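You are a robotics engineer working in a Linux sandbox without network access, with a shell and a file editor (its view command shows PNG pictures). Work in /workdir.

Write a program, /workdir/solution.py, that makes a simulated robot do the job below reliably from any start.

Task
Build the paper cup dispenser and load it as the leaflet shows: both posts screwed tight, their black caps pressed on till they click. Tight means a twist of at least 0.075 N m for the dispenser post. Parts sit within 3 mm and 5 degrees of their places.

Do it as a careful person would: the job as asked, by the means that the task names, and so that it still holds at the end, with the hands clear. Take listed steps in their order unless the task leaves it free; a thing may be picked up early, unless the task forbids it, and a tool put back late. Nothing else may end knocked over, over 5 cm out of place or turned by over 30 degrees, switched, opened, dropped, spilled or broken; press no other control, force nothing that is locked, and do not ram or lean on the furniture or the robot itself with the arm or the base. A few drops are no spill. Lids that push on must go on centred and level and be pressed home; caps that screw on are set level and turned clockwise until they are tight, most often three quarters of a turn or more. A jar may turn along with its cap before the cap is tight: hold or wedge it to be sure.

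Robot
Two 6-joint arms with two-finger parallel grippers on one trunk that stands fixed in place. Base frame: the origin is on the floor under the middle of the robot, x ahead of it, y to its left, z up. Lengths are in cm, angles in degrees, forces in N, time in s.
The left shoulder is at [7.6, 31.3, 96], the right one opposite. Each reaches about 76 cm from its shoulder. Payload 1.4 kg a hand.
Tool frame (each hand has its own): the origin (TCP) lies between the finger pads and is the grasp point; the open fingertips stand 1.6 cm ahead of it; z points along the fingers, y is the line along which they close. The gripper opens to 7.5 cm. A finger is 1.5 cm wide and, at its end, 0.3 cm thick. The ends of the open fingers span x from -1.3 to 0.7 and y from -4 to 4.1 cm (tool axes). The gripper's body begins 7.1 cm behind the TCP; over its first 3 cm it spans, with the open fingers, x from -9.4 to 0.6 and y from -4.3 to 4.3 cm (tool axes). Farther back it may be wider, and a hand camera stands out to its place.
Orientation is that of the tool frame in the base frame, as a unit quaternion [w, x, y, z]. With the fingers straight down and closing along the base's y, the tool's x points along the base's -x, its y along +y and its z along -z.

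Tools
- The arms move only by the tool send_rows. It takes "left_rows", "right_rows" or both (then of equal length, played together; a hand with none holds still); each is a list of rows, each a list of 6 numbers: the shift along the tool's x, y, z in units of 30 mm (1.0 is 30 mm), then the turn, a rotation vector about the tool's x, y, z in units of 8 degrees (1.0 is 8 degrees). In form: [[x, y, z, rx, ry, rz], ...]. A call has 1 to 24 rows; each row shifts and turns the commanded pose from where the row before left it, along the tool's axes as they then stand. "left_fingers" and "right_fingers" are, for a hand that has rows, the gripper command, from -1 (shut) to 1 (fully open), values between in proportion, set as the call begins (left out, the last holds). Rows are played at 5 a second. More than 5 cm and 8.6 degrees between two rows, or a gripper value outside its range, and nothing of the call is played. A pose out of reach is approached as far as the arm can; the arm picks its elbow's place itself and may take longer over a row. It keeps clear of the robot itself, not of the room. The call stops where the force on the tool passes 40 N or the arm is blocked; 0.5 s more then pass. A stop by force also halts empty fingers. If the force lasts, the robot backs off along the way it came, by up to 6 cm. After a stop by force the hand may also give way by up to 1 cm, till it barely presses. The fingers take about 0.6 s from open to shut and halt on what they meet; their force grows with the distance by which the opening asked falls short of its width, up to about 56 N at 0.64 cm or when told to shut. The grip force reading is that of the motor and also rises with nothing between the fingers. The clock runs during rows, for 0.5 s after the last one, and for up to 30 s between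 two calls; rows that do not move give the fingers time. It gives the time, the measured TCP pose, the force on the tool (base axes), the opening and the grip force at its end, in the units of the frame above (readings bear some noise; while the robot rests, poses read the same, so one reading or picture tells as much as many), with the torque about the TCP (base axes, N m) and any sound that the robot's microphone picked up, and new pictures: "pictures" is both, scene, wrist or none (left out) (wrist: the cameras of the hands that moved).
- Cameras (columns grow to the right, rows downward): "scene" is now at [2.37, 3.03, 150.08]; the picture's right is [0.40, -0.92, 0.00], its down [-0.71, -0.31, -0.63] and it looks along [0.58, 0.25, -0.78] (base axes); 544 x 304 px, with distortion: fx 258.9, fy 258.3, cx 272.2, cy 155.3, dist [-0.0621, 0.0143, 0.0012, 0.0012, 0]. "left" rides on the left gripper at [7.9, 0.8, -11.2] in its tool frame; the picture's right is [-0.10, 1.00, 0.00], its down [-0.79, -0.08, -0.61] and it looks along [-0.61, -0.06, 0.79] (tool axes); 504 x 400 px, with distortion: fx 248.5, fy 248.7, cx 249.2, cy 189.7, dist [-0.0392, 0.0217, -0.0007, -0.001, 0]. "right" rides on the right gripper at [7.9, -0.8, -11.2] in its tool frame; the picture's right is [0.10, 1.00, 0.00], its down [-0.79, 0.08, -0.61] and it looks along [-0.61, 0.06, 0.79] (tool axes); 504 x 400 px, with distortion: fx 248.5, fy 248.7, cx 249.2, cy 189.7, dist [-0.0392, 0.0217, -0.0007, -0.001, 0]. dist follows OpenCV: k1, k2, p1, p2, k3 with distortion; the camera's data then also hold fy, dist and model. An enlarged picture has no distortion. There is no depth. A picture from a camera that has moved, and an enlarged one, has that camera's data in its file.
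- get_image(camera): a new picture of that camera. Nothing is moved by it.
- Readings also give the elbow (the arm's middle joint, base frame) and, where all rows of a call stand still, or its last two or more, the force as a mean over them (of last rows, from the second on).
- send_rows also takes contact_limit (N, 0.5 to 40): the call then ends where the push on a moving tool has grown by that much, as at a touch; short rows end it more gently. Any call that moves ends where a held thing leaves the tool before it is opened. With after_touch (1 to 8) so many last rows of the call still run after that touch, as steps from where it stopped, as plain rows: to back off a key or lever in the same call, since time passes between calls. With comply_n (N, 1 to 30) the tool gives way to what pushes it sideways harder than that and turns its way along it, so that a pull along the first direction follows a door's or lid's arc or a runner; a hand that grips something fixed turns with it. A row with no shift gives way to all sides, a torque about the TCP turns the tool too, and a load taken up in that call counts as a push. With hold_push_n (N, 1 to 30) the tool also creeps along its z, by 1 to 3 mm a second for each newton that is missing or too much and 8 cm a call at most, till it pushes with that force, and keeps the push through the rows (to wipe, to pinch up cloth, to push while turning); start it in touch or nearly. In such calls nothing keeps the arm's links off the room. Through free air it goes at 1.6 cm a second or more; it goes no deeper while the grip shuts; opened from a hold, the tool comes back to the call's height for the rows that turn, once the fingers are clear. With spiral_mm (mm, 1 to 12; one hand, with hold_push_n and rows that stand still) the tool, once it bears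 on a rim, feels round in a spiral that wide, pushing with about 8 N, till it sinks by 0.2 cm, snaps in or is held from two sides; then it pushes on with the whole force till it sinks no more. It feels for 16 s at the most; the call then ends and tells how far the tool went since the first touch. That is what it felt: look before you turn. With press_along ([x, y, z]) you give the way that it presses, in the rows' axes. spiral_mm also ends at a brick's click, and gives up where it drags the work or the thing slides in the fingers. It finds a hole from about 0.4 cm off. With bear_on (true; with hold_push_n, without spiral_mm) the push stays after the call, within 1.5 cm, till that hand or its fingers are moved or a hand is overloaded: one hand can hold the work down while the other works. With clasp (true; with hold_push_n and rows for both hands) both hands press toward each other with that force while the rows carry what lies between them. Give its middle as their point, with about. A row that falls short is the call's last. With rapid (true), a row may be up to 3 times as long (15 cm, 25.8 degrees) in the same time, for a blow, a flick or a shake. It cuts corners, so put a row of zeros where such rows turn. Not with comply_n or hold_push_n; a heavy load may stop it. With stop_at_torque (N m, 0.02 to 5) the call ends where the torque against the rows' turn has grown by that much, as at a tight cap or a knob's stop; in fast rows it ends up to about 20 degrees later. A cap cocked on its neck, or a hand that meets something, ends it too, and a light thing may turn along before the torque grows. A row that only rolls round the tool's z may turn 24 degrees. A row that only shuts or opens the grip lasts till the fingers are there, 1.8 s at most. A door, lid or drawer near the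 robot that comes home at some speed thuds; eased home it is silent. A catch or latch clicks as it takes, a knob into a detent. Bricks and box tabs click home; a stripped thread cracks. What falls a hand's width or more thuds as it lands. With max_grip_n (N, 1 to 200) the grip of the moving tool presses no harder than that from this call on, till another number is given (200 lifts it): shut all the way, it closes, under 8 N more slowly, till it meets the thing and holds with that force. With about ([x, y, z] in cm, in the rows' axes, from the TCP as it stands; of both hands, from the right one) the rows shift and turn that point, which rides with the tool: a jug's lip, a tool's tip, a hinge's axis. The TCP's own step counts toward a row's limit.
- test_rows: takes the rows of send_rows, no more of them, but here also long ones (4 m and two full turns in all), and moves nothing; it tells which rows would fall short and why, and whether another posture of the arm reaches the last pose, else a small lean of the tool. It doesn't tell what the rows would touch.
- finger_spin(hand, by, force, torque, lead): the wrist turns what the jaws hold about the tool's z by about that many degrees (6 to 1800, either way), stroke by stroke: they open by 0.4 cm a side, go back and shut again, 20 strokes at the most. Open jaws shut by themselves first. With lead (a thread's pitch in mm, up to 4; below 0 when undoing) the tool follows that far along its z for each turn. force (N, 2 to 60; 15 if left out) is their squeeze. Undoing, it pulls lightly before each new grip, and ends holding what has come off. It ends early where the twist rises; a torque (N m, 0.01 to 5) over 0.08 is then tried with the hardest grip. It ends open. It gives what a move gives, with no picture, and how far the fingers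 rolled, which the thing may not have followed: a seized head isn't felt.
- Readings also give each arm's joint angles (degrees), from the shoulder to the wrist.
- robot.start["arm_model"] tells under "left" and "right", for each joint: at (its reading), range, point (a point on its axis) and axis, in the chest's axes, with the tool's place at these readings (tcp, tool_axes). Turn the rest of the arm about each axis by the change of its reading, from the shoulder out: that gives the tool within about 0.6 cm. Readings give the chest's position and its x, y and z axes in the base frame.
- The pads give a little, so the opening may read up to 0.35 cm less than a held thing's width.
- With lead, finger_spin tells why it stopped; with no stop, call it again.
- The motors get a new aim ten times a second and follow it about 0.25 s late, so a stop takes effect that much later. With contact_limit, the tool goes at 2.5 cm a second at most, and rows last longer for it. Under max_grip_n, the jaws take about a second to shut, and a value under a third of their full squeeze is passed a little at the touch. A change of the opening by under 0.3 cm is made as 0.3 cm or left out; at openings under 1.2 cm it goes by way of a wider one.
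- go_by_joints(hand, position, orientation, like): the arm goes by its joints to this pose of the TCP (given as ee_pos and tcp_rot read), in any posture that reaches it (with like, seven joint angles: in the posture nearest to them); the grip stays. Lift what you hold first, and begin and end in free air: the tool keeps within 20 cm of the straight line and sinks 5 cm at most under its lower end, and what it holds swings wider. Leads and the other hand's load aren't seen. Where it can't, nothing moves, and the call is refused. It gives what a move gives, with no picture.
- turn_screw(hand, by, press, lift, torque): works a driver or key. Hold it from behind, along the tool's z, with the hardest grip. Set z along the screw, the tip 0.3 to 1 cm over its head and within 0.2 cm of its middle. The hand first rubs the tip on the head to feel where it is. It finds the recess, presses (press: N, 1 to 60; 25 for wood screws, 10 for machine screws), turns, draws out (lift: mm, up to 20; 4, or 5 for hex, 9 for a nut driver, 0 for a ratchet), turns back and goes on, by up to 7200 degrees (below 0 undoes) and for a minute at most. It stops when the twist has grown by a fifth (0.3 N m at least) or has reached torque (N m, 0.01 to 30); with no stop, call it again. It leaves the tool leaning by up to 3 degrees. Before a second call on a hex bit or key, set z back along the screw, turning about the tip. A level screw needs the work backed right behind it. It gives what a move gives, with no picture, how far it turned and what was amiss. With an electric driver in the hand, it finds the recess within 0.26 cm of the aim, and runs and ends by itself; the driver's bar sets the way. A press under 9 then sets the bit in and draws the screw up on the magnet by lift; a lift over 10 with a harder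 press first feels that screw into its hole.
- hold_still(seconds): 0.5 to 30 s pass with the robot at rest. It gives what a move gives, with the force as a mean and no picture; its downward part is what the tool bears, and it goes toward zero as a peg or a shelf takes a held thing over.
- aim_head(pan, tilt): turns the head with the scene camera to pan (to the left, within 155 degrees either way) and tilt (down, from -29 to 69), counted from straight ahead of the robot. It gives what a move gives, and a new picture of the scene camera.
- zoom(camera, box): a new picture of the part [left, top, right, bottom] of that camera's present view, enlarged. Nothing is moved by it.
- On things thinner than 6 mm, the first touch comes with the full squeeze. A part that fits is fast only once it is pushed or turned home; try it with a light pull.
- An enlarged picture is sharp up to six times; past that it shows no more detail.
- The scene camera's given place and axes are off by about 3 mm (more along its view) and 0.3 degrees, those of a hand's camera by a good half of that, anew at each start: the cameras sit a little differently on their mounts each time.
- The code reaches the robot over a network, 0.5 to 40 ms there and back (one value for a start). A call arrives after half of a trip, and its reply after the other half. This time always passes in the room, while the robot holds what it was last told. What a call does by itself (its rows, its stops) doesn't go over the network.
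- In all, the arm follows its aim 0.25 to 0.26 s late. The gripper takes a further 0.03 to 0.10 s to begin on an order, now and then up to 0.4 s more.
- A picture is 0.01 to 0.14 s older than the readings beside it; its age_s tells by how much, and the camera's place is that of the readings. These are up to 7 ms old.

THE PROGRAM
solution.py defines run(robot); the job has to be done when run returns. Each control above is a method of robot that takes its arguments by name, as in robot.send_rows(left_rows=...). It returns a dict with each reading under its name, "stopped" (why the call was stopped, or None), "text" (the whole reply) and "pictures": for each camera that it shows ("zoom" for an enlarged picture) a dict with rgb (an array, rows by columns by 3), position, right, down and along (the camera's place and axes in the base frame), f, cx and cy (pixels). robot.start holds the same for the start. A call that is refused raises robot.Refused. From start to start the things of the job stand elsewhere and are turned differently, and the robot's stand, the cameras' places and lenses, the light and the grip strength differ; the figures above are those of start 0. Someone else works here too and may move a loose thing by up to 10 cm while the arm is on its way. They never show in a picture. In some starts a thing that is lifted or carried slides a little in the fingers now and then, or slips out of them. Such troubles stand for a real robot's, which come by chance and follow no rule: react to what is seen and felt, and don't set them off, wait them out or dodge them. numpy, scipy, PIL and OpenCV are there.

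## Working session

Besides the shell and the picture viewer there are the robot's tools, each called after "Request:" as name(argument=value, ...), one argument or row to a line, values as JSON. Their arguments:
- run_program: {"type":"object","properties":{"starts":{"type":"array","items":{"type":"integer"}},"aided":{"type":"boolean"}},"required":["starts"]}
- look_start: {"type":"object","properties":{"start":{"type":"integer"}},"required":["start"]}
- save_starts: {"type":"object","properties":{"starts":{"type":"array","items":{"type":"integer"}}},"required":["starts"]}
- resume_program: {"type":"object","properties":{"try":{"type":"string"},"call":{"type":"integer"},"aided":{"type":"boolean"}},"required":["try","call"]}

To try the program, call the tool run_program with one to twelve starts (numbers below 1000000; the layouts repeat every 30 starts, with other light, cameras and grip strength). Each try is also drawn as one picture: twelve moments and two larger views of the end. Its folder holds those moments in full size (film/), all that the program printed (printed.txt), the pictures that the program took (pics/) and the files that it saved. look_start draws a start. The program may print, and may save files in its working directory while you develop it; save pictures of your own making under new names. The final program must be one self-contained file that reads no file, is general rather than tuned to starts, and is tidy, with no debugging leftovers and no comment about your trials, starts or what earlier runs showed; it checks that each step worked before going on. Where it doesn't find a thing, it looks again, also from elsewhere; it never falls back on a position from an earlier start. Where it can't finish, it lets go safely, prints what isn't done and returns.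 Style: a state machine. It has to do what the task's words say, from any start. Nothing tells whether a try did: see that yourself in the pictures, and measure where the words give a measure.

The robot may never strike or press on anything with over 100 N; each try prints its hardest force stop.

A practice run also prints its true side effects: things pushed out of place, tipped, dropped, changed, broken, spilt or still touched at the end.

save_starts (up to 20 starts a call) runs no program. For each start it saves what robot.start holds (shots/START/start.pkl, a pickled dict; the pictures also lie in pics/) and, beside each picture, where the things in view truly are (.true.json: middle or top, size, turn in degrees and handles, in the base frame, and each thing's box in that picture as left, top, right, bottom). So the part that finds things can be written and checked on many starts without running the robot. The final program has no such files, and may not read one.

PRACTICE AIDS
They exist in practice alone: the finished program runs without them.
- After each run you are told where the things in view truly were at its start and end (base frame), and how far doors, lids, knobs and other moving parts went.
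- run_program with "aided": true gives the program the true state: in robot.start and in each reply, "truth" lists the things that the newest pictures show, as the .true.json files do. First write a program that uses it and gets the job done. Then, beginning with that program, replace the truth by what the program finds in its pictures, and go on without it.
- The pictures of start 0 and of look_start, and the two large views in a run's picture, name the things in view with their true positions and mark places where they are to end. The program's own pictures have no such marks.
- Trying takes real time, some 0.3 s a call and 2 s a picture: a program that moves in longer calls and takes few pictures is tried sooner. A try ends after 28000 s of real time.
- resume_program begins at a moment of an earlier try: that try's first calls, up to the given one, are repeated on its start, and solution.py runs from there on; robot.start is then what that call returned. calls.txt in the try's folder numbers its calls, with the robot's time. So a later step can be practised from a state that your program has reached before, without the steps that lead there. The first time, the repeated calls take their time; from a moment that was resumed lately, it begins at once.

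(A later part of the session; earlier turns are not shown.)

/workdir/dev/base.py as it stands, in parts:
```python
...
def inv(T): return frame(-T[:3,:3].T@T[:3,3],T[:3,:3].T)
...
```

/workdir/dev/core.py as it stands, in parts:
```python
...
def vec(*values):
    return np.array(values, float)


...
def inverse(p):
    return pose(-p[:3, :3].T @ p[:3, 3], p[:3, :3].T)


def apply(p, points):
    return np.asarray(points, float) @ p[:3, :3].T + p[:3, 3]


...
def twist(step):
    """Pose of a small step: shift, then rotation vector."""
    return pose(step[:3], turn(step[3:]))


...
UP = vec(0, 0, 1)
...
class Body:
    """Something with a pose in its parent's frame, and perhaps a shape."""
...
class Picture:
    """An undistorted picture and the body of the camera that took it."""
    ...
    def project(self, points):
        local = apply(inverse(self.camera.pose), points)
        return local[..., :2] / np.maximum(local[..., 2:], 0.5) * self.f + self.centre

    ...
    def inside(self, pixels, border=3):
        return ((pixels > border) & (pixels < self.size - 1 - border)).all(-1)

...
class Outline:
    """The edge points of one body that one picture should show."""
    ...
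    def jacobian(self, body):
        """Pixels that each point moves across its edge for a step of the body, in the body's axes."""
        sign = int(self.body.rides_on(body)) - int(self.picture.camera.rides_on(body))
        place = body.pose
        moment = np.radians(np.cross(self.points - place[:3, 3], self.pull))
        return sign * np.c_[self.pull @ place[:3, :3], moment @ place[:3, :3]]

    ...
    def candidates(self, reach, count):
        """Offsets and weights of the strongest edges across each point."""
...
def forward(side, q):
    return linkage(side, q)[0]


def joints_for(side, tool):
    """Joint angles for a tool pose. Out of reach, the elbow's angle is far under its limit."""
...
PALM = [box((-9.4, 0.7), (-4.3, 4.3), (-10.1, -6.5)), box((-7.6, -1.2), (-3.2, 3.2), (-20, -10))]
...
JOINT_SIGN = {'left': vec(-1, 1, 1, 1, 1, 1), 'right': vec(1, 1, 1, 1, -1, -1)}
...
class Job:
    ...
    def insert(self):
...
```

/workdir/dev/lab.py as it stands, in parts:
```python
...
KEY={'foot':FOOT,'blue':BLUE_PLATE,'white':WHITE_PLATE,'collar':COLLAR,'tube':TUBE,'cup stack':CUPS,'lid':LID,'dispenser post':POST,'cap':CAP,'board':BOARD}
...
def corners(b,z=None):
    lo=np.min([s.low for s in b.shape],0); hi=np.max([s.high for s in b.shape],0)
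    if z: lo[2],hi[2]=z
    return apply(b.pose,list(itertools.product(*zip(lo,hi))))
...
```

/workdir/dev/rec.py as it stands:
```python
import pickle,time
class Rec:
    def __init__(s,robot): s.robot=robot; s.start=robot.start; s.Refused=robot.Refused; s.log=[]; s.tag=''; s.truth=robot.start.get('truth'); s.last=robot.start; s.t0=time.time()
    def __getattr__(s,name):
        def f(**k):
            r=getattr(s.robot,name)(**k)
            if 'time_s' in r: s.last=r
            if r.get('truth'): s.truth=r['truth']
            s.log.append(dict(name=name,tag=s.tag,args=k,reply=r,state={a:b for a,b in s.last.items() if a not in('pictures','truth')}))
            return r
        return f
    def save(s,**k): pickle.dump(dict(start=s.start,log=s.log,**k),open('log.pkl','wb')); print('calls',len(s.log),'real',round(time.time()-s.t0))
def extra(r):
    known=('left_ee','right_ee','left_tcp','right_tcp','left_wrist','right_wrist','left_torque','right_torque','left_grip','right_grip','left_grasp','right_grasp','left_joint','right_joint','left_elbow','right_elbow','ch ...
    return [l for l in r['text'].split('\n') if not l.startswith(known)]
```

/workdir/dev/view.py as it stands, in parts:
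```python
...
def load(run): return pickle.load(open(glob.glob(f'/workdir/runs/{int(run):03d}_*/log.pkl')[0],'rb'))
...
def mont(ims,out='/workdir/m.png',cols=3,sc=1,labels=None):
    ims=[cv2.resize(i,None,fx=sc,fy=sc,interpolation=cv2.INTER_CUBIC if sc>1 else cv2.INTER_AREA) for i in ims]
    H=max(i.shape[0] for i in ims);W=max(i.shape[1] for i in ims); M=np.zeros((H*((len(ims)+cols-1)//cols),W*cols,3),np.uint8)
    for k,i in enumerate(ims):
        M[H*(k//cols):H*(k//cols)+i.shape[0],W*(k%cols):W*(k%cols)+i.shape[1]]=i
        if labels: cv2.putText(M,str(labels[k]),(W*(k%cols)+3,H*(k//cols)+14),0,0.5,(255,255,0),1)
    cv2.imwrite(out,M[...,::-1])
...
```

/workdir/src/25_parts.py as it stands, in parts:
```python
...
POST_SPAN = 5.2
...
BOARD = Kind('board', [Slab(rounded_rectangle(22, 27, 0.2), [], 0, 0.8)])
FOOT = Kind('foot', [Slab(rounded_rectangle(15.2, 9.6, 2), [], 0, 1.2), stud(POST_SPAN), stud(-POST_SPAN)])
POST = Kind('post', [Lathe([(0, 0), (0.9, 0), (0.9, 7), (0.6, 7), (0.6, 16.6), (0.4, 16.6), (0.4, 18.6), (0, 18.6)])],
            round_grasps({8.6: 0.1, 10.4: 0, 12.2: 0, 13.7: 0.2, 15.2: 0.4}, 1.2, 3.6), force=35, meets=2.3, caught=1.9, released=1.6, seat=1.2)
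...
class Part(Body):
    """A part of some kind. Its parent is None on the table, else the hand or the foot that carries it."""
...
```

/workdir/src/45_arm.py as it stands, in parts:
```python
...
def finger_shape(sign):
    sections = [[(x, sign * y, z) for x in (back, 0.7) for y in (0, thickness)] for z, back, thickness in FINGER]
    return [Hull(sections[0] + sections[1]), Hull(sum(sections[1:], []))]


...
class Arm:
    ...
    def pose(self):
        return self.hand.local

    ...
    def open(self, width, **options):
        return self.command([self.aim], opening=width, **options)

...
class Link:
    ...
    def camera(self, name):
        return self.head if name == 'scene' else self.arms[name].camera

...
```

View /workdir/m.png

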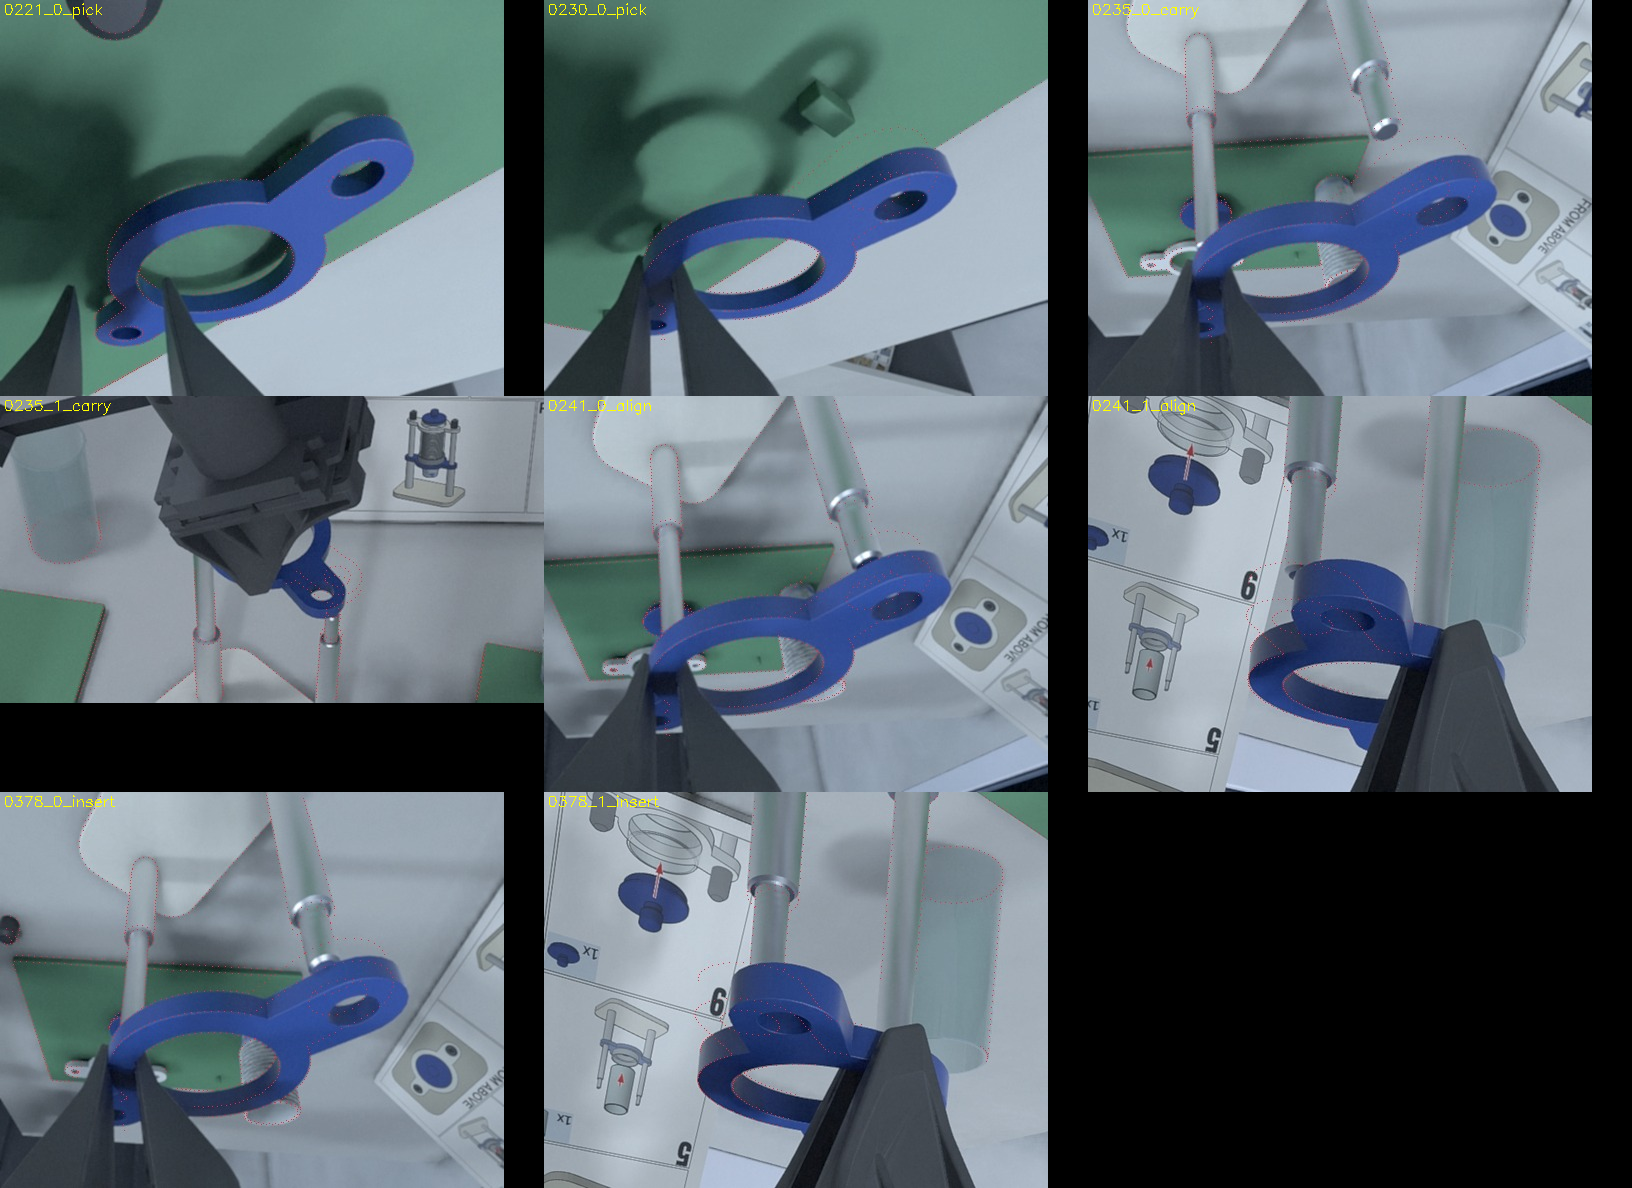

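```bash
cd /workdir; ls runs/018_start47/shot*align* | awk -F'shot' '{print substr($2,1,4)}' | uniq | tr '\n' ' '; python dev/view.py 018_start47 411 472 533 578 585 644
```

```text
0044 0052 0119 0122 0196 0200 0207 0229 0235 0262 0267 0296 0302 0324 0331 0385 0391 0399 0445 0451 0459 0502 0510 0562 0569 0613 0621 0625 0670 0678 0701 0709 0733 0739 0747 0778 0786 0789 0809 0817 0825 
```

View /workdir/m.png

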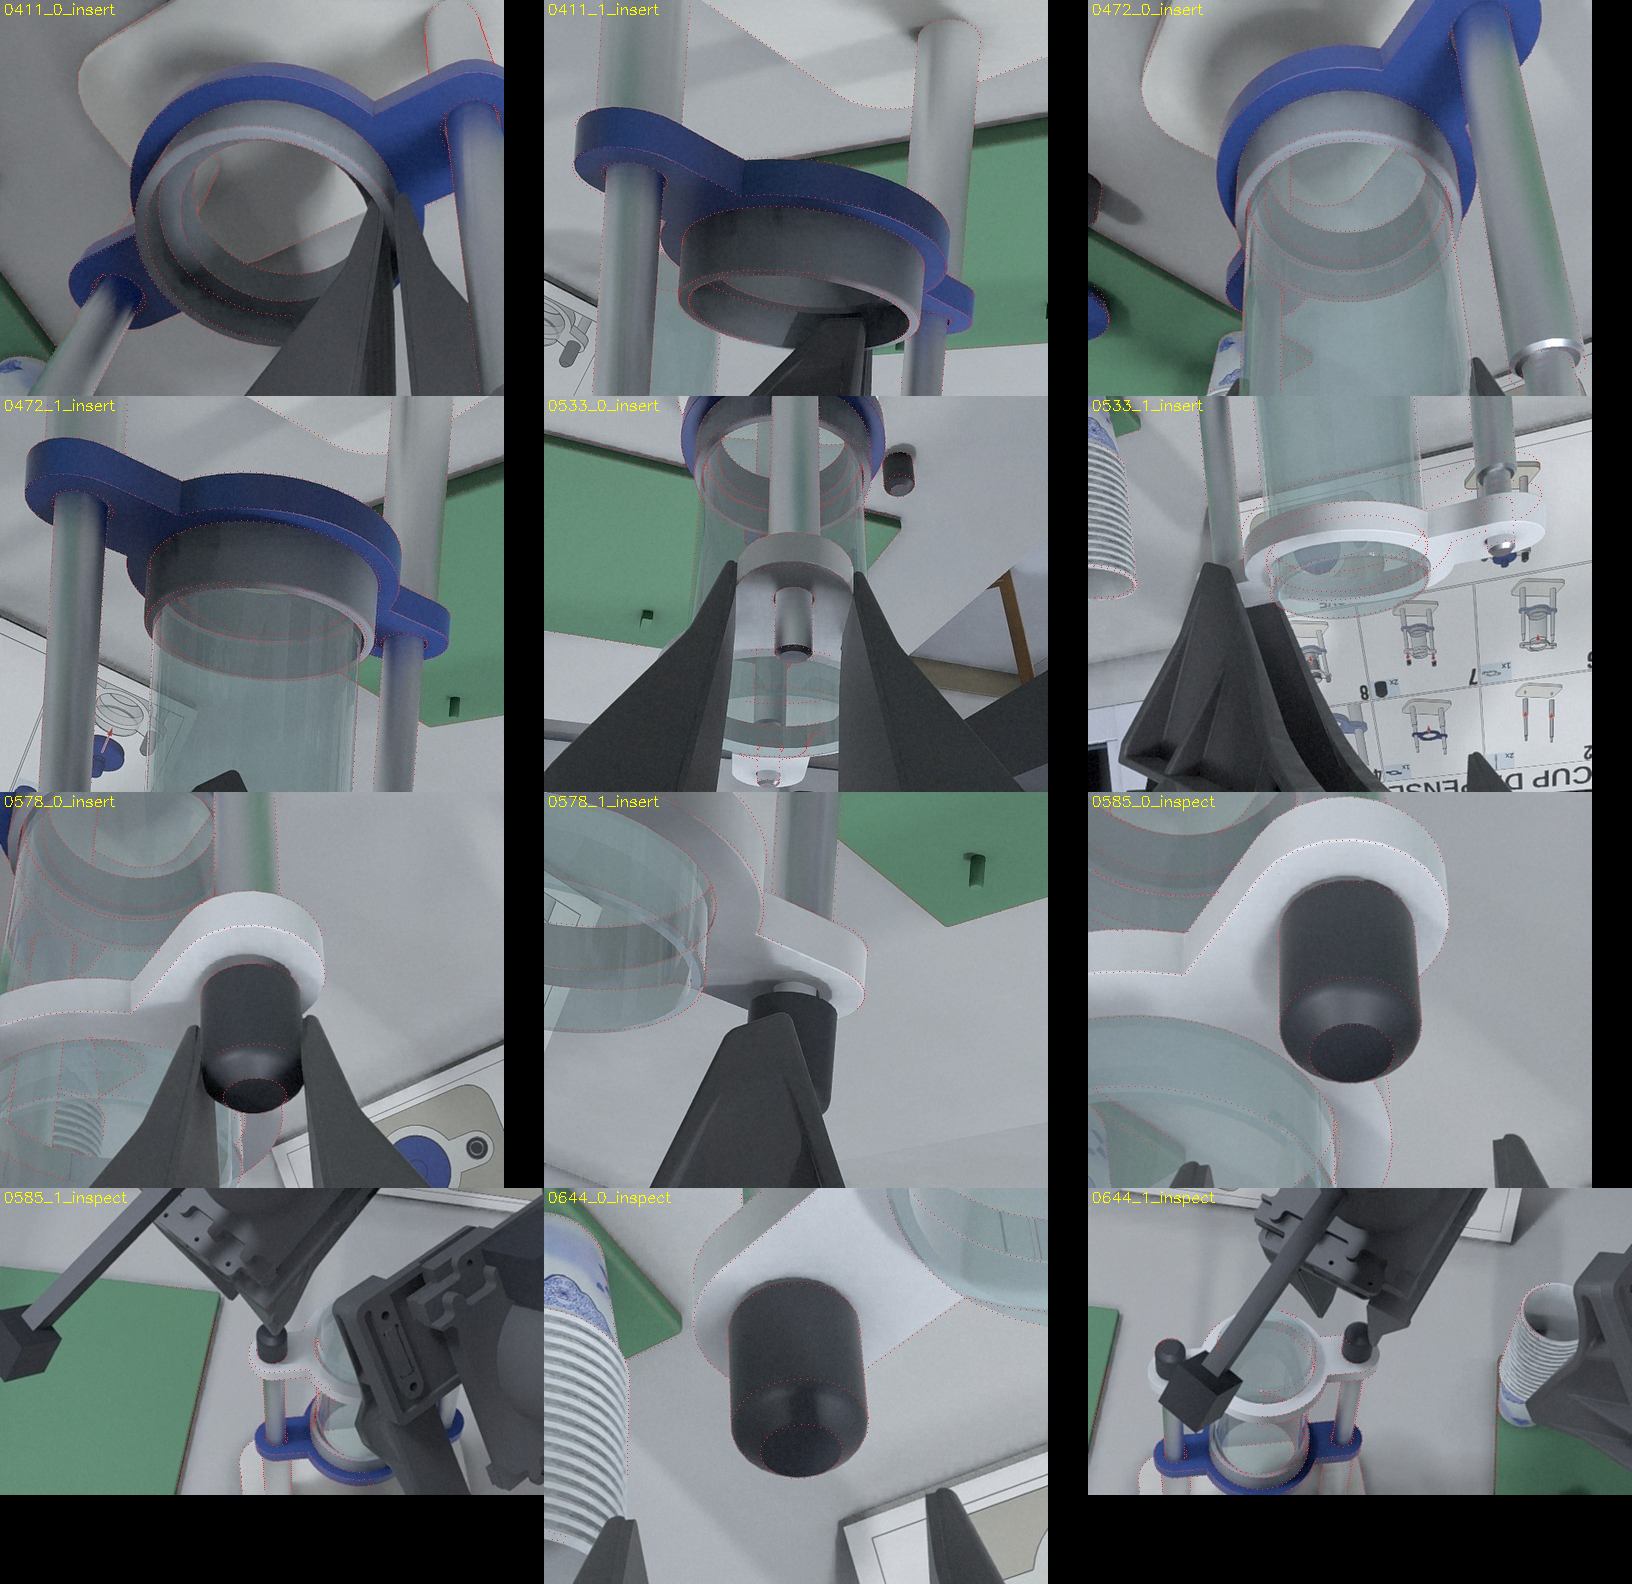

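```bash
cd /workdir; cat > t.py <<'E'
import sys; sys.path.insert(0,'/workdir/dev')
from lab import *
def tr(run,side,first,last):
    L=pickle.load(open(f'runs/{run}/log.pkl','rb')); Q=lambda r:(vec(*r[side+'_joint angles'])[[0,1,3,4,5,6]]-(0,0,0,0,90,0))*JOINT_SIGN[side]; C=forward(side,Q(L['start']))
    for i,e in enumerate(L['log']):
        rows=e['args'].get(side+'_rows',[])
        for r in rows: C=C@twist(np.array(r)*(3,3,3,8,8,8))
        if rows and first<=i+1<=last: print(i+1,len(rows),joints_for(side,C),Q(e['reply']),e['reply'][side+'_ee_pos'],e['reply'][side+'_wrist_force'],e['reply'][side+'_gripper_width'],*extra(e['reply']))
        if rows and e['reply']['stopped']: C=forward(side,Q(e['reply']))
if __name__=='__main__':
    tr('018_start42','left',305,319); print(); tr('018_start42','right',363,370); print(); tr('018_start13','right',718,733)
E
python t.py | cut -c1-260; grep -n "blocked" runs/018_start13/printed.txt; python dev/view.py 018_start13 721 723 725 731; cp m.png m0.png; python -c "
from dev.view import *
f=sorted(glob.glob('runs/018_start50/film/*'))[-1]; im=cv2.imread('runs/018_start50/film.png')[600:,:,::-1]; a=cv2.imread('m0.png')[...,::-1]; mont([a,im],cols=1)"
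```

```text
305 1 [ 45.7   -1.9  104.07  79.02  -1.11  -9.25] [ 46.   -2.2 104.5  79.   -1.5  -9.9] [20.56, 45.58, 99.1] [0.4, -0.5, -1.8] 7.48
306 18 [-3.39 61.52 52.02 26.68  1.56  4.05] [-3.  61.1 50.6 28.   2.2  4.1] [68.23, 27.02, 84.12] [6.3, 0.0, 1.2] 7.48
309 2 [-2.63 70.45 38.41 31.36  2.28  3.62] [-2.6 69.5 38.3 31.8  2.3  3.5] [70.08, 27.47, 82.34] [-11.6, -0.5, 1.1] 7.48
311 2 [-2.39 79.88 22.46 38.45  1.51  4.28] [-2.4 77.4 25.8 37.1  2.2  3.8] [70.9, 27.55, 80.71] [-10.2, 0.3, 2.1] 7.48
312 2 [-2.39 79.88 22.46 37.95  2.1   4.28] [-2.4 79.  21.7 38.4  2.2  3.8] [71.45, 27.64, 81.29] [2.5, 0.3, 1.0] 7.48
313 2 [-2.39 80.11 22.46 38.84  2.1   4.28] [-2.4 78.5 25.1 37.5  2.2  3.8] [70.72, 27.68, 79.86] [-3.2, -0.9, -0.8] 7.48
314 2 [-2.39 78.27 22.44 38.49  2.1   4.43] [-2.5 79.3 20.3 40.   2.3  3.9] [71.29, 27.54, 81.63] [5.2, 0.6, -1.5] 7.48
315 2 [-2.39 79.93 22.46 38.75  2.1   4.43] [-2.4 79.7 22.5 38.8  2.2  3.9] [70.85, 27.64, 79.98] [6.2, -0.5, -1.6] 7.48
316 2 [-2.39 78.24 22.44 38.76  2.1   4.43] [-2.4 79.3 20.4 39.9  2.3  3.9] [71.26, 27.63, 81.53] [2.6, -0.7, -1.1] 7.48
317 1 [-2.39 78.24 22.44 38.76  2.1   4.43] [-2.3 78.8 20.6 40.   2.3  4. ] [71.33, 27.69, 81.99] [-3.8, -0.6, 0.6] 5.42
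318 3 [-2.32 74.94 17.7  42.77  2.2   4.52] [-2.4 74.7 17.2 43.3  2.5  4.1] [71.92, 27.69, 87.99] [-4.7, 0.1, 0.8] 5.42

363 2 [ 10.99  28.79 133.07 -18.24  -6.36  -6.39] [ 11.2  27.8 133.3 -17.3  -6.6  -6.5] [44.07, -23.9, 76.16] [-1.9, -0.5, 2.6] 4.76
364 2 [ 10.99  29.04 133.07 -18.24  -6.36  -6.39] [ 11.2  28.2 133.3 -17.7  -6.6  -6.5] [44.15, -23.89, 76.05] [-4.2, 0.5, 1.9] 4.76
365 2 [ 10.99  29.04 133.07 -17.7   -6.36  -6.39] [ 11.3  28.4 133.3 -17.7  -6.6  -6.5] [44.05, -23.85, 75.88] [-1.9, -0.4, 2.3] 4.76
366 2 [ 10.99  29.04 133.07 -17.57  -6.36  -6.23] [ 11.2  28.4 133.3 -17.7  -6.6  -6.5] [44.05, -23.88, 75.88] [-0.8, 1.2, 1.3] 4.76
367 2 [ 10.99  29.04 133.07 -17.45  -6.36  -6.23] [ 11.2  28.5 133.3 -17.8  -6.6  -6.5] [44.04, -23.93, 75.82] [-1.4, 0.7, 1.4] 4.76
368 2 [ 11.26  27.7  133.07 -17.05  -6.36  -6.23] [ 11.4  28.4 133.3 -17.1  -6.5  -6.2] [43.82, -23.82, 75.79] [0.8, 0.5, -2.8] 4.76
369 1 [ 11.26  27.7  133.07 -17.05  -6.36  -6.23] [ 11.4  28.4 133.2 -17.2  -6.6  -6.2] [43.91, -23.77, 75.83] [2.0, -0.3, -0.3] 2.52
370 3 [ 11.37  21.77 131.91 -10.03  -6.23  -5.92] [ 11.5  22.5 132.3 -10.1  -6.5  -6. ] [43.76, -23.76, 78.68] [2.0, -0.5, -1.5] 1.04 stopped in row 3 (right hand): the held thing left the tool; the commanded pose is now the measured one

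718 2 [12.7  68.53 41.69 16.22  1.58 -2.42] [12.3 67.  47.2 16.1  1.5 -1.3] [70.92, -15.27, 82.85] [6.5, 1.3, -0.9] 7.16 stops so far: 1
719 1 [12.7  68.53 41.69 16.22  1.58 -2.42] [12.3 66.8 47.4 15.8  1.6 -1.3] [70.96, -15.22, 82.93] [5.7, 0.7, 0.0] 4.71 stops so far: 1
720 3 [12.71 66.28 42.69 21.14  1.71 -2.6 ] [12.4 65.4 47.9 20.5  1.4 -1.2] [69.53, -15.48, 83.02] [2.4, -0.4, 0.1] 4.71 stops so far: 1
722 12 [36.89 27.32 68.78 34.32  0.15 -4.79] [36.7 28.9 67.  38.4  0.7 -4.7] [48.89, 2.62, 102.63] [4.4, 2.8, 3.7] 4.71 stops so far: 1
729 1 [36.19 26.97 71.5  31.71  0.43 -3.26] [36.4 27.7 69.8 35.1  0.8 -3.9] [49.17, 2.54, 102.59] [5.0, 3.4, 3.0] 4.72 stops so far: 1
732 2 [36.18 28.16 71.5  30.95  0.43 -1.38] [36.4 28.  70.  34.5  0.9 -1.9] [49.44, 2.48, 102.41] [-3.4, -1.3, 0.9] 4.72 stops so far: 1
733 2 [36.18 28.16 71.5  30.56  0.43 -1.38] [36.4 28.1 70.  34.2  0.8 -1.8] [49.52, 2.57, 102.4] [-2.1, -0.4, 1.6] 4.72 stops so far: 1
272:[650 949s]    ! ['stops so far: 1', 'stopped in row 2 (right hand): the arm was blocked; the commanded pose is now the measured one']
```

View /workdir/m.png

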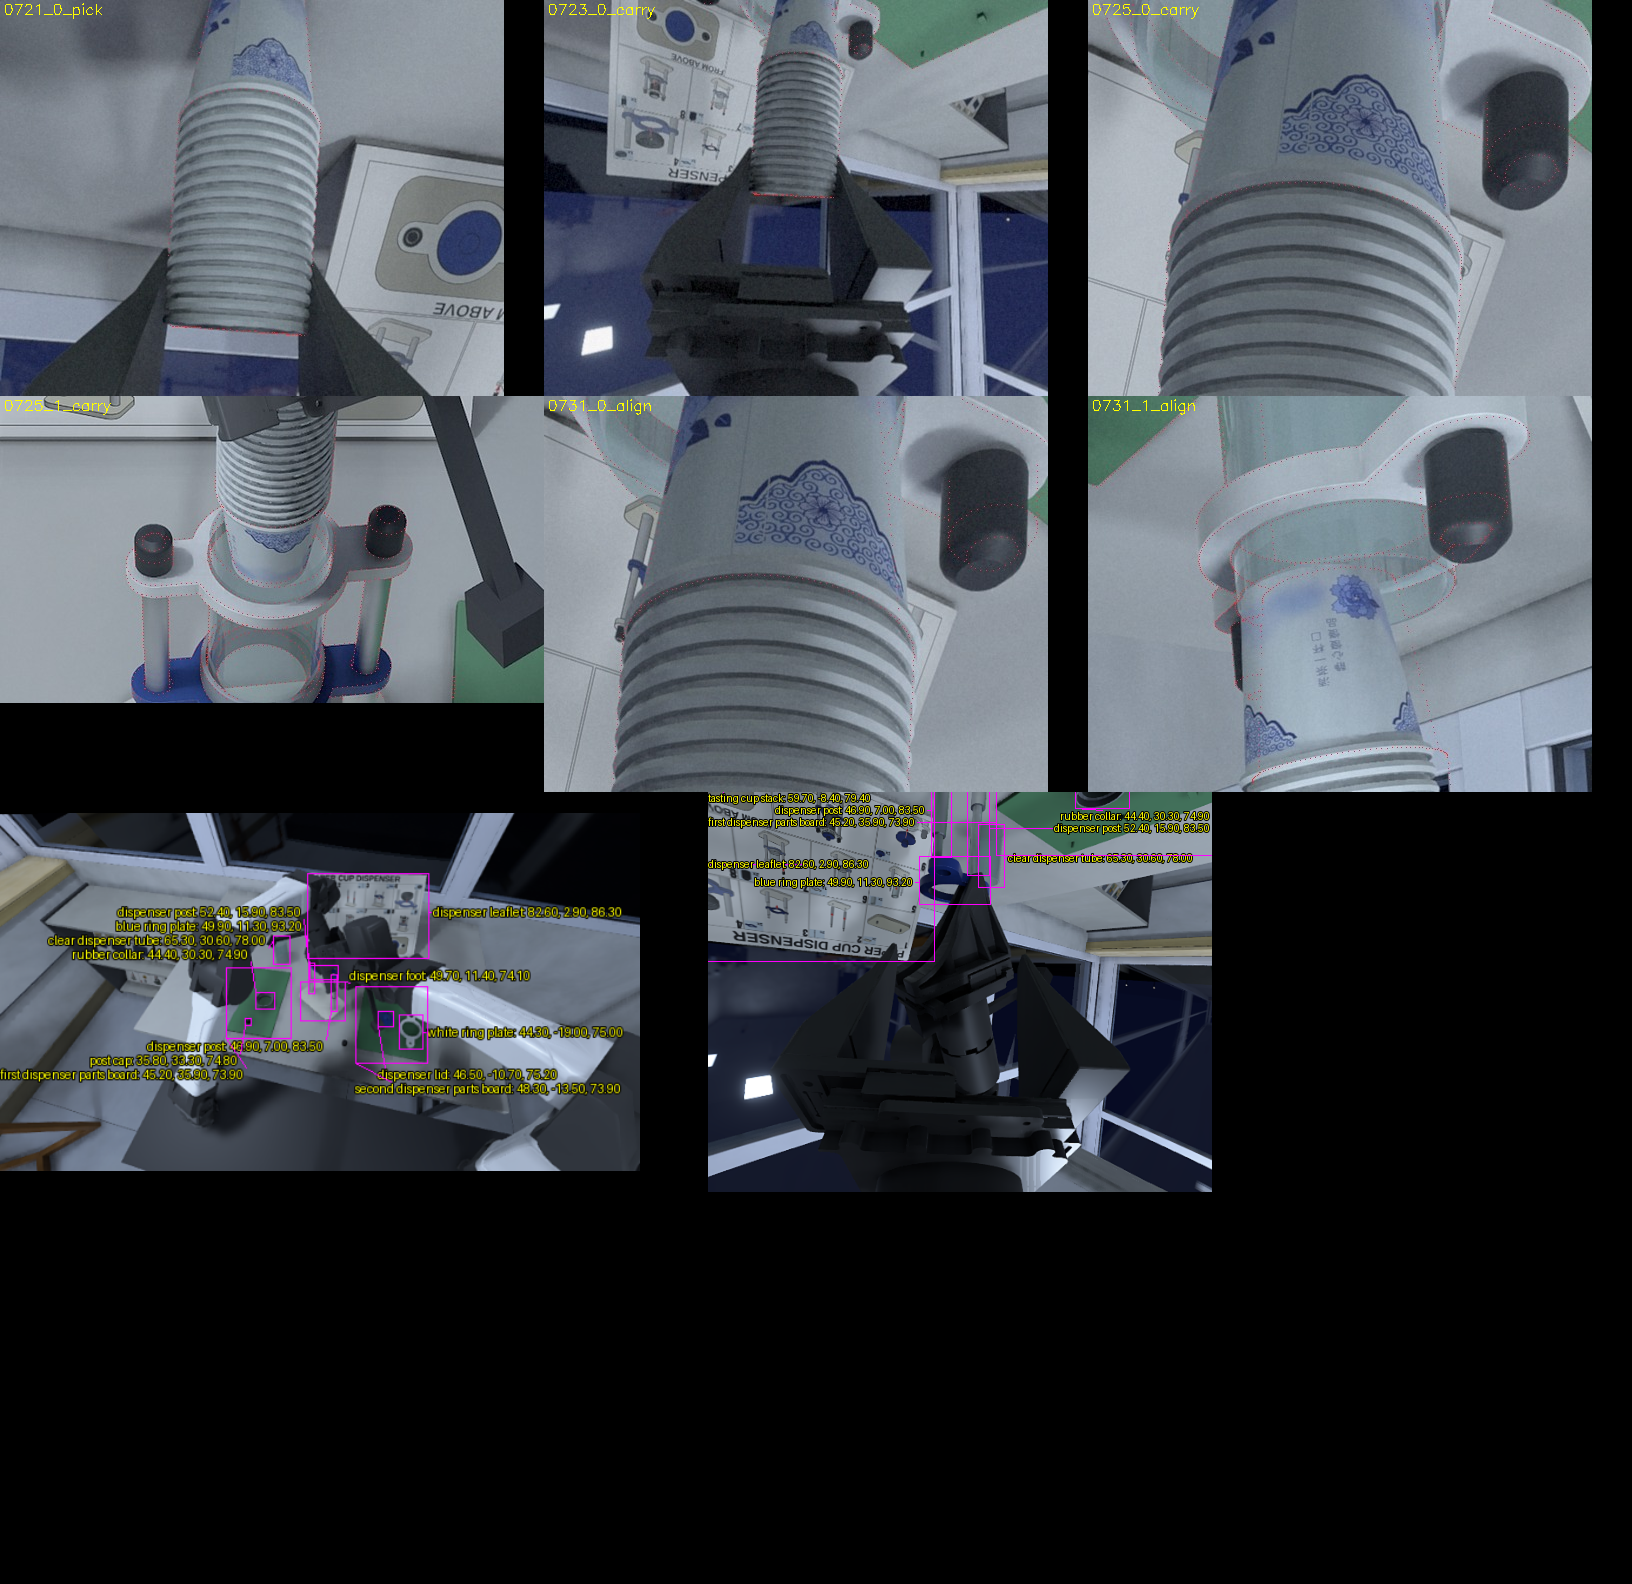

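```bash
cd /workdir; python -c "
from t import *
tr('018_start13','right',640,660)" | cut -c1-260; grep -n "PICK white" -A200 runs/018_start13/printed.txt | grep -v "far: 1'\]$" | grep -v "look\|settle" | head -42| cut -c1-200; python dev/view.py 018_start13 645 647 649 653 655 657 658 659
```

```text
640 2 [ 31.42  52.24  54.32  69.5   -1.51 -11.1 ] [ 31.5  44.7  50.8  57.4  -1.8 -10.1] [50.7, -2.27, 94.96] [0.5, 1.0, 18.0] 1.58
641 2 [ 31.42  52.42  54.32  69.82  -1.51 -11.23] [ 31.5  44.8  50.6  57.5  -1.8 -10.4] [50.74, -2.27, 95.0] [-1.2, 0.7, 18.3] 1.58
642 2 [ 31.42  52.58  54.32  70.2   -1.51 -11.23] [ 31.5  45.1  50.1  58.   -1.9 -10.4] [50.75, -2.27, 94.97] [-1.8, 0.3, 18.0] 1.58
643 2 [ 31.42  52.75  54.32  70.59  -1.51 -11.45] [ 31.6  45.   50.6  57.7  -2.  -10.8] [50.66, -2.23, 94.87] [2.6, 1.7, 18.9] 1.58
644 2 [ 31.42  52.94  54.32  70.8   -1.51 -10.7 ] [ 31.5  45.1  50.5  57.8  -2.  -10.7] [50.69, -2.27, 94.85] [2.3, 2.0, 19.7] 1.58
645 23 [ 31.42  52.94  54.32  70.8   -1.51 -10.7 ] [ 31.6  44.9  50.9  57.2  -2.  -10.3] [50.71, -2.22, 94.82] [4.1, 3.3, 20.5] 1.58
646 2 [ 31.42  53.13  54.32  71.09  -1.51 -10.57] [ 31.5  45.1  50.6  57.5  -2.  -10.3] [50.74, -2.26, 94.79] [2.2, 1.0, 20.0] 1.58
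647 2 [ 31.42  53.3   54.32  71.43  -1.51 -10.57] [ 31.5  45.3  50.2  57.8  -2.  -10.3] [50.76, -2.26, 94.77] [3.0, 2.9, 22.0] 1.58
648 23 [ 31.42  53.3   54.32  71.43  -1.51 -10.57] [ 31.5  45.8  49.5  58.2  -2.  -10.2] [50.86, -2.21, 94.7] [1.1, 2.2, 19.4] 1.58
649 2 [ 31.42  53.43  54.31  72.04  -1.51 -11.12] [ 31.5  45.6  49.8  57.9  -2.  -10.1] [50.87, -2.24, 94.68] [2.8, 1.5, 20.4] 1.58
650 2 [ 31.42  53.58  54.31  72.59  -1.51 -11.45] [ 31.5  45.3  49.3  55.7  -2.1 -10.5] [51.76, -1.68, 95.57] [0.9, 2.0, 2.0] 1.58 stops so far: 1 stopped in row 2 (right hand): the arm was blocked; the commanded pose is now the measured one
651 2 [ 31.5   44.01  49.3   58.66  -2.1  -10.5 ] [ 31.5  45.2  48.8  58.5  -2.  -10.5] [50.95, -2.18, 95.54] [0.2, 0.6, -0.3] 1.58 stops so far: 1
652 2 [ 31.5   44.01  49.3   59.57  -2.1  -10.5 ] [ 31.5  45.2  48.7  61.2  -1.9 -10.5] [50.0, -2.74, 95.28] [3.2, 2.3, 0.1] 1.58 stops so far: 1
653 2 [ 31.5   45.47  49.3   58.01  -2.1  -10.5 ] [ 31.4  45.3  49.4  60.7  -1.9 -10.5] [50.04, -2.79, 94.9] [-4.7, -2.2, -1.4] 1.58 stops so far: 1
654 2 [31.77 45.88 49.3  56.51 -2.1  -9.85] [ 31.6  45.4  49.7  59.2  -1.9 -10.1] [50.38, -2.4, 94.81] [-0.4, -0.8, 0.7] 1.58 stops so far: 1
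655 2 [31.77 46.16 49.3  56.01 -2.1  -9.68] [31.7 45.4 50.4 58.  -1.9 -9.9] [50.56, -2.24, 94.56] [-3.3, -2.3, 0.2] 1.58 stops so far: 1
656 2 [31.77 46.38 49.3  56.01 -2.1  -9.24] [31.6 46.  49.9 58.4 -2.  -9.6] [50.61, -2.36, 94.24] [1.2, 2.3, -0.1] 1.58 stops so far: 1
657 2 [31.77 46.6  49.3  56.01 -2.1  -9.94] [31.7 46.  50.  58.2 -2.1 -9.6] [50.6, -2.27, 94.21] [1.2, -0.2, 2.7] 1.58 stops so far: 1
658 2 [31.77 46.82 49.3  56.01 -2.1  -9.94] [31.7 46.1 49.9 58.4 -2.  -9.6] [50.61, -2.3, 94.2] [-4.0, -2.3, 0.2] 1.58 stops so far: 1
181:[413 692s] PICK white plate right w 2.6 at [4.54 0.   1.71] tilt 56 cost 3.5
186-[426 706s] CARRY opening 2.5
190-[434 719s] ALIGN
197-[459 738s] INSERT
198-[462 741s]    sink 1.7672292610617006 off [ 0.03 -0.08 19.77] lean 1.0 lag [ 0.35  0.51 -0.57 -0.12 -0.94  0.39]
199-[463 746s]    wiggle [] off [-0.    0.27 19.47] lean 1.0 lag [ 0.24 -0.43  0.64 -0.19 -0.53 -0.31]
200-[467 750s]    sink 0.766081665946885 off [ 0.05  0.22 18.77] lean 1.1 lag [ 0.09  0.59 -0.85  2.33  1.06 -0.31]
201-[468 755s]    wiggle [] off [-0.16  0.03 18.66] lean 1.3 lag [ 0.22 -0.46  0.55  1.09 -0.44 -0.7 ]
202-[470 757s]    sink 0.641059657900044 off [-0.1  -0.05 18.64] lean 1.9 lag [ 0.28 -0.22  0.53  1.2  -1.53 -0.68]
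204-[472 757s] SLIDE
205-[473 759s]    sink 0.6502352380328489 off [ 0.1  -0.14 18.33] lean 3.5 lag [ 0.32 -0.65  1.92 -0.31 -1.07 -0.24]
206-[473 759s] RELEASE
207-[475 761s] INSPECT
209-[477 761s] CHOOSE
210-[480 770s] PICK cap left w 1.7 at [-0.18  0.    2.09] tilt 21 cost 0.9
215-[495 786s] CARRY opening 1.6
219-[502 795s] ALIGN
226-[515 803s] INSERT
227-[518 806s]    sink 0.9781857002083711 off [ 0.04  0.04 19.88] lean 0.4 lag [ 0.3   0.87  0.57 -0.21 -0.11  0.63]
228-[519 811s]    wiggle [] off [-0.01 -0.07 19.56] lean 0.6 lag [ 0.48  0.93 -0.18  0.25 -0.42  0.04]
229-[521 813s]    sink 0.6267585300896457 off [ 0.01 -0.03 19.53] lean 0.6 lag [ 0.4   1.28  0.03 -0.01 -0.31  0.03]
230-[522 818s]    wiggle [] off [ 0.01 -0.03 19.44] lean 1.0 lag [ 0.3   0.81  0.68 -0.57 -0.21 -0.07]
231-[524 820s]    sink 0.4975275505338459 off [ 0.03 -0.03 19.4 ] lean 0.9 lag [ 0.41  1.33  0.55 -0.45 -0.4   0.25]
233-[527 821s] ALIGN
240-[552 840s] INSERT
241-[556 844s]    sink 0.8104530368289744 off [-0.05 -0.05 19.71] lean 0.4 lag [ 0.07  0.9   0.55 -0.85 -0.09  0.43]
242-[557 849s]    wiggle [] off [-0.03 -0.06 19.36] lean 0.6 lag [-0.03  0.78 -0.01 -0.29  0.21  0.33]
243-[559 851s]    sink 0.44040070386833463 off [-0.05 -0.06 19.34] lean 0.6 lag [ 0.07  1.28  0.05 -0.78  0.11 -0.45]
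245-[561 851s] SLIDE
246-[563 853s]    sink 0.5378182122931179 off [-0.11 -0.12 19.31] lean 0.3 lag [ 0.08  1.71  0.17 -1.52  0.11 -0.37]
247-[563 853s] RELEASE
248-[565 856s] INSPECT
250-[567 856s] CHOOSE
251-[570 864s] PICK cap right w 1.7 at [-0.29  0.    2.07] tilt 28 cost 0.8
256-[581 876s] CARRY opening 1.58
260-[588 886s] ALIGN
267-[613 905s] INSERT
268-[644 934s]    sink 0.8808963787475363 off [-0.03  0.15 19.78] lean 2.0 lag [-0.38  4.54  4.32 10.28  0.93  0.5 ]
269-[645 940s]    wiggle [] off [-0.07  0.18 19.72] lean 1.9 lag [-0.45  4.74  3.85 10.79  0.94  0.1 ]
270-[647 941s]    sink 0.8340403974435873 off [-0.06  0.24 19.73] lean 2.0 lag [-0.38  4.65  4.57 10.88  0.93  0.23]
271-[648 947s]    wiggle [] off [-0.09  0.34 19.66] lean 2.1 lag [-0.38  4.15  5.32 10.55  0.93  0.14]
272-[650 949s]    ! ['stops so far: 1', 'stopped in row 2 (right hand): the arm was blocked; the commanded pose is now the measured one']Traceback (most recent call last):
  File "/workdir/dev/view.py", line 32, in <module>
    if __name__=='__main__': show(sys.argv[1],[int(a) for a in sys.argv[2:]])
                             ~~~~^^^^^^^^^^^^^^^^^^^^^^^^^^^^^^^^^^^^^^^^^^^^
  File "/workdir/dev/view.py", line 31, in show
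    fs=[f for c in calls for f in sorted(glob.glob('/workdir/runs/%s*/shot%04d_*.jpg'%(run,c)))]; mont([cv2.imread(f)[...,::-1] for f in fs],cols=cols,sc=sc,labels=[f.split('/')[-1][4:-4] for f in fs])
                                                                                                  ~~~~^^^^^^^^^^^^^^^^^^^^^^^^^^^^^^^^^^^^^^^^^^^^^^^^^^^^^^^^^^^^^^^^^^^^^^^^^^^^^^^^^^^^^^^^^^^^^^^^^^^
  File "/workdir/dev/view.py", line 7, in mont
    H=max(i.shape[0] for i in ims);W=max(i.shape[1] for i in ims); M=np.zeros((H*((len(ims)+cols-1)//cols),W*cols,3),np.uint8)
ValueError: max() iterable argument is empty
```

```bash
cd /workdir; python - <<'E'
s=open('src/25_parts.py').read()
s=s.replace("(0.9, 7), (0.6, 7), (0.6, 16.6), (0.4, 16.6)","(0.9, 7.2), (0.6, 7.2), (0.6, 16.4), (0.4, 16.4)")
open('src/25_parts.py','w').write(s)
E
cat > dev/replay.py <<'E'
import sys; sys.path.insert(0,'/workdir/dev')
from lab import *
KINDS={k.name:k for k in KEY.values()}
def looks(run):
    L=pickle.load(open(glob.glob('/workdir/runs/%s*/log.pkl'%run)[0],'rb'))['log']
    for i,e in enumerate(L):
        if 'fit' not in e: continue
        n=len(e['fit']); pics=[]
        for k,(cam,things,hands) in enumerate(e['fit']):
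            z=L[i-n+1+k]; bl=[]
            for s,(T,op) in hands.items(): bl+=[Body('h',T,PALM)]+[Body('f',T@pose((0,sg*op/2,0)),FSH[sg]) for sg in(-1,1)]
            p=Picture(z['reply']['pictures']['zoom'],Body(z['args']['camera'],cam),bl); p.truth=z['reply'].get('truth'); pics.append(p)
        yield i+1,pics,[Part(KINDS[n],T) for n,T in things if n in KINDS],hands
FSH={sg:finger_shape(sg) for sg in(-1,1)}
E
cat > t2.py <<'E'
from dev.replay import *
ACC={}
def fields(kind,P):
    r=np.hypot(P[:,0],P[:,1]); out=np.c_[P[:,:2]/np.maximum(r,1e-6)[:,None],0*r]; F={}
    if kind.round:
        pr=kind.shape[0].profile; Q=np.c_[r,P[:,2]]; best=np.full(len(P),9.); Wt=np.zeros((len(P),len(pr)))
        for i in range(len(pr)-1):
            d=pr[i+1]-pr[i]; s=np.clip((Q-pr[i])@d/(d@d),0,1); e=norm(Q-pr[i]-s[:,None]*d,axis=1); k=e<best-1e-9; best[k]=e[k]; Wt[k]=0; Wt[k,i]=1-s[k]; Wt[k,i+1]=s[k]
        for v in np.unique(pr[:,0]):
            if v>0: F['r%.2f'%v]=Wt[:,pr[:,0]==v].sum(1)[:,None]*out
        for v in np.unique(pr[:,1]): F['z%.2f'%v]=Wt[:,pr[:,1]==v].sum(1)[:,None]*UP
    elif 'plate' in kind.name:
        c=np.c_[np.sign(P[:,0])*np.minimum(np.abs(P[:,0]),POST_SPAN),0*r,P[:,2]]; d=P-c; e=norm(d,axis=1); d=d/np.maximum(e,1e-6)[:,None]; sx=np.sign(P[:,:1])*vec(1,0,0)
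        hole=norm(np.c_[np.abs(P[:,0])-POST_SPAN,P[:,1]],axis=1)<1; dh=np.c_[P[:,0]-np.sign(P[:,0])*POST_SPAN,P[:,1],0*r]; dh/=np.maximum(norm(dh,axis=1),1e-6)[:,None]
        ear=(r>3.65)&~hole; F=dict(bore=out*(r<3.2)[:,None],ring=out*((r>3.2)&(r<3.65))[:,None],ear=d*ear[:,None],hole=dh*hole[:,None],span=sx*hole[:,None],earx=sx*ear[:,None],top=UP*(P[:,2:]>0.4))
    return F
for run in ('018_start47','018_start13','018_start42'):
  for i,pics,things,hands in looks(run):
    for p in pics:
        if p.f<450: continue
        for t in things:
            if t.kind in(BOARD,FOOT) or p.f/norm(t.middle-p.camera.position)<14 or not p.inside(p.project(t.corners()),-150).any(): continue
            o=Outline(p,t,things)
            if len(o)<50: continue
            off,w=o.candidates(8,3); F=fields(t.kind,apply(inverse(t.pose),o.points)); Jd=np.stack([((f@t.pose[:3,:3].T)*o.pull).sum(1) for f in F.values()],1); Jp=o.jacobian(t)*(.08,.08,.08,.6,.6,.6)
            ACC.setdefault(t.name,[]).append((off,w,Jd,Jp,list(F)))
for n,A in ACC.items():
    names=A[0][4]; pri=np.array([0.003 if k in('z0.00','z%.2f'%KINDS[n].height,'top','earx') else 0.15 for k in names]); d=np.zeros(len(names)); X=[np.zeros(6) for a in A]
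    for width in (4,3,2,1.5,1.2,1,1,1):
        N=np.diag(1/pri**2); b=-d/pri**2; keep=[]; sup=[]
        for k,(off,w,Jd,Jp,_) in enumerate(A):
            m=off-(Jd@d+Jp@X[k])[:,None]; s=w*np.exp(-.5*(m/width)**2); q=s.max(1).mean(); sup.append(q); s/=s.sum(1,keepdims=True)+0.12; tr=s.sum(1)/width**2*0.1*(q>0.3); g=(s*m).sum(1)/width**2*0.1*(q>0.3)
            C=np.linalg.inv((Jp.T*tr)@Jp+np.eye(6)); B=(Jd.T*tr)@Jp; gp=Jp.T@g-X[k]; N+=(Jd.T*tr)@Jd-B@C@B.T; b+=Jd.T@g-B@C@gp; keep.append((C,B,gp))
        st=np.linalg.solve(N,b); d+=st
        for k,(C,B,gp) in enumerate(keep): X[k]+=C@(gp-B.T@st)
    print(n,len(A),'%.2f'%np.mean(sup),' '.join('%s:%+.3f(%.3f)'%x for x in zip(names,d,np.sqrt(np.diag(np.linalg.inv(N))))))
E
time python t2.py
```

```text
post 290 0.63 r0.40:-0.006(0.002) r0.60:-0.001(0.001) r0.90:+0.002(0.001) z0.00:-0.000(0.003) z7.20:+0.094(0.019) z16.40:-0.012(0.009) z18.60:-0.000(0.003)
collar 134 0.51 r2.30:-0.008(0.002) r2.55:-0.009(0.006) r2.80:-0.005(0.002) r3.05:+0.004(0.002) z0.00:+0.005(0.003) z0.80:-0.004(0.003) z1.20:+0.010(0.004) z2.20:-0.005(0.002)
tube 166 0.43 r2.58:-0.000(0.150) r2.75:-0.012(0.002) z0.00:-0.002(0.003) z10.00:+0.003(0.003)
cups 88 0.51 r1.60:+0.000(0.150) r1.65:-0.003(0.005) r2.20:+0.024(0.012) r2.25:+0.019(0.005) r2.42:-0.010(0.002) z0.00:-0.002(0.003) z4.30:+0.025(0.007) z7.00:+0.000(0.150) z11.20:+0.000(0.003)
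lid 19 0.60 r0.60:+0.079(0.025) r0.85:+0.010(0.011) r2.50:-0.120(0.015) r2.75:+0.005(0.010) z0.00:+0.001(0.003) z0.70:+0.004(0.014) z1.00:-0.028(0.012) z1.30:-0.000(0.150) z1.80:-0.003(0.020) z2.80:-0.001(0.003)
blue plate 143 0.71 bore:+0.057(0.003) ring:-0.003(0.002) ear:-0.004(0.002) hole:-0.059(0.002) span:+0.015(0.004) earx:+0.004(0.003) top:-0.011(0.002)
white plate 142 0.48 bore:+0.016(0.002) ring:-0.004(0.002) ear:+0.002(0.002) hole:-0.029(0.004) span:+0.006(0.007) earx:+0.002(0.003) top:-0.016(0.002)
cap 128 0.56 r0.50:-0.002(0.002) r0.85:-0.010(0.001) z0.00:-0.004(0.003) z1.60:+0.041(0.004) z2.00:+0.003(0.002)
real	0m9.994s
user	0m8.793s
sys	0m0.382s
```

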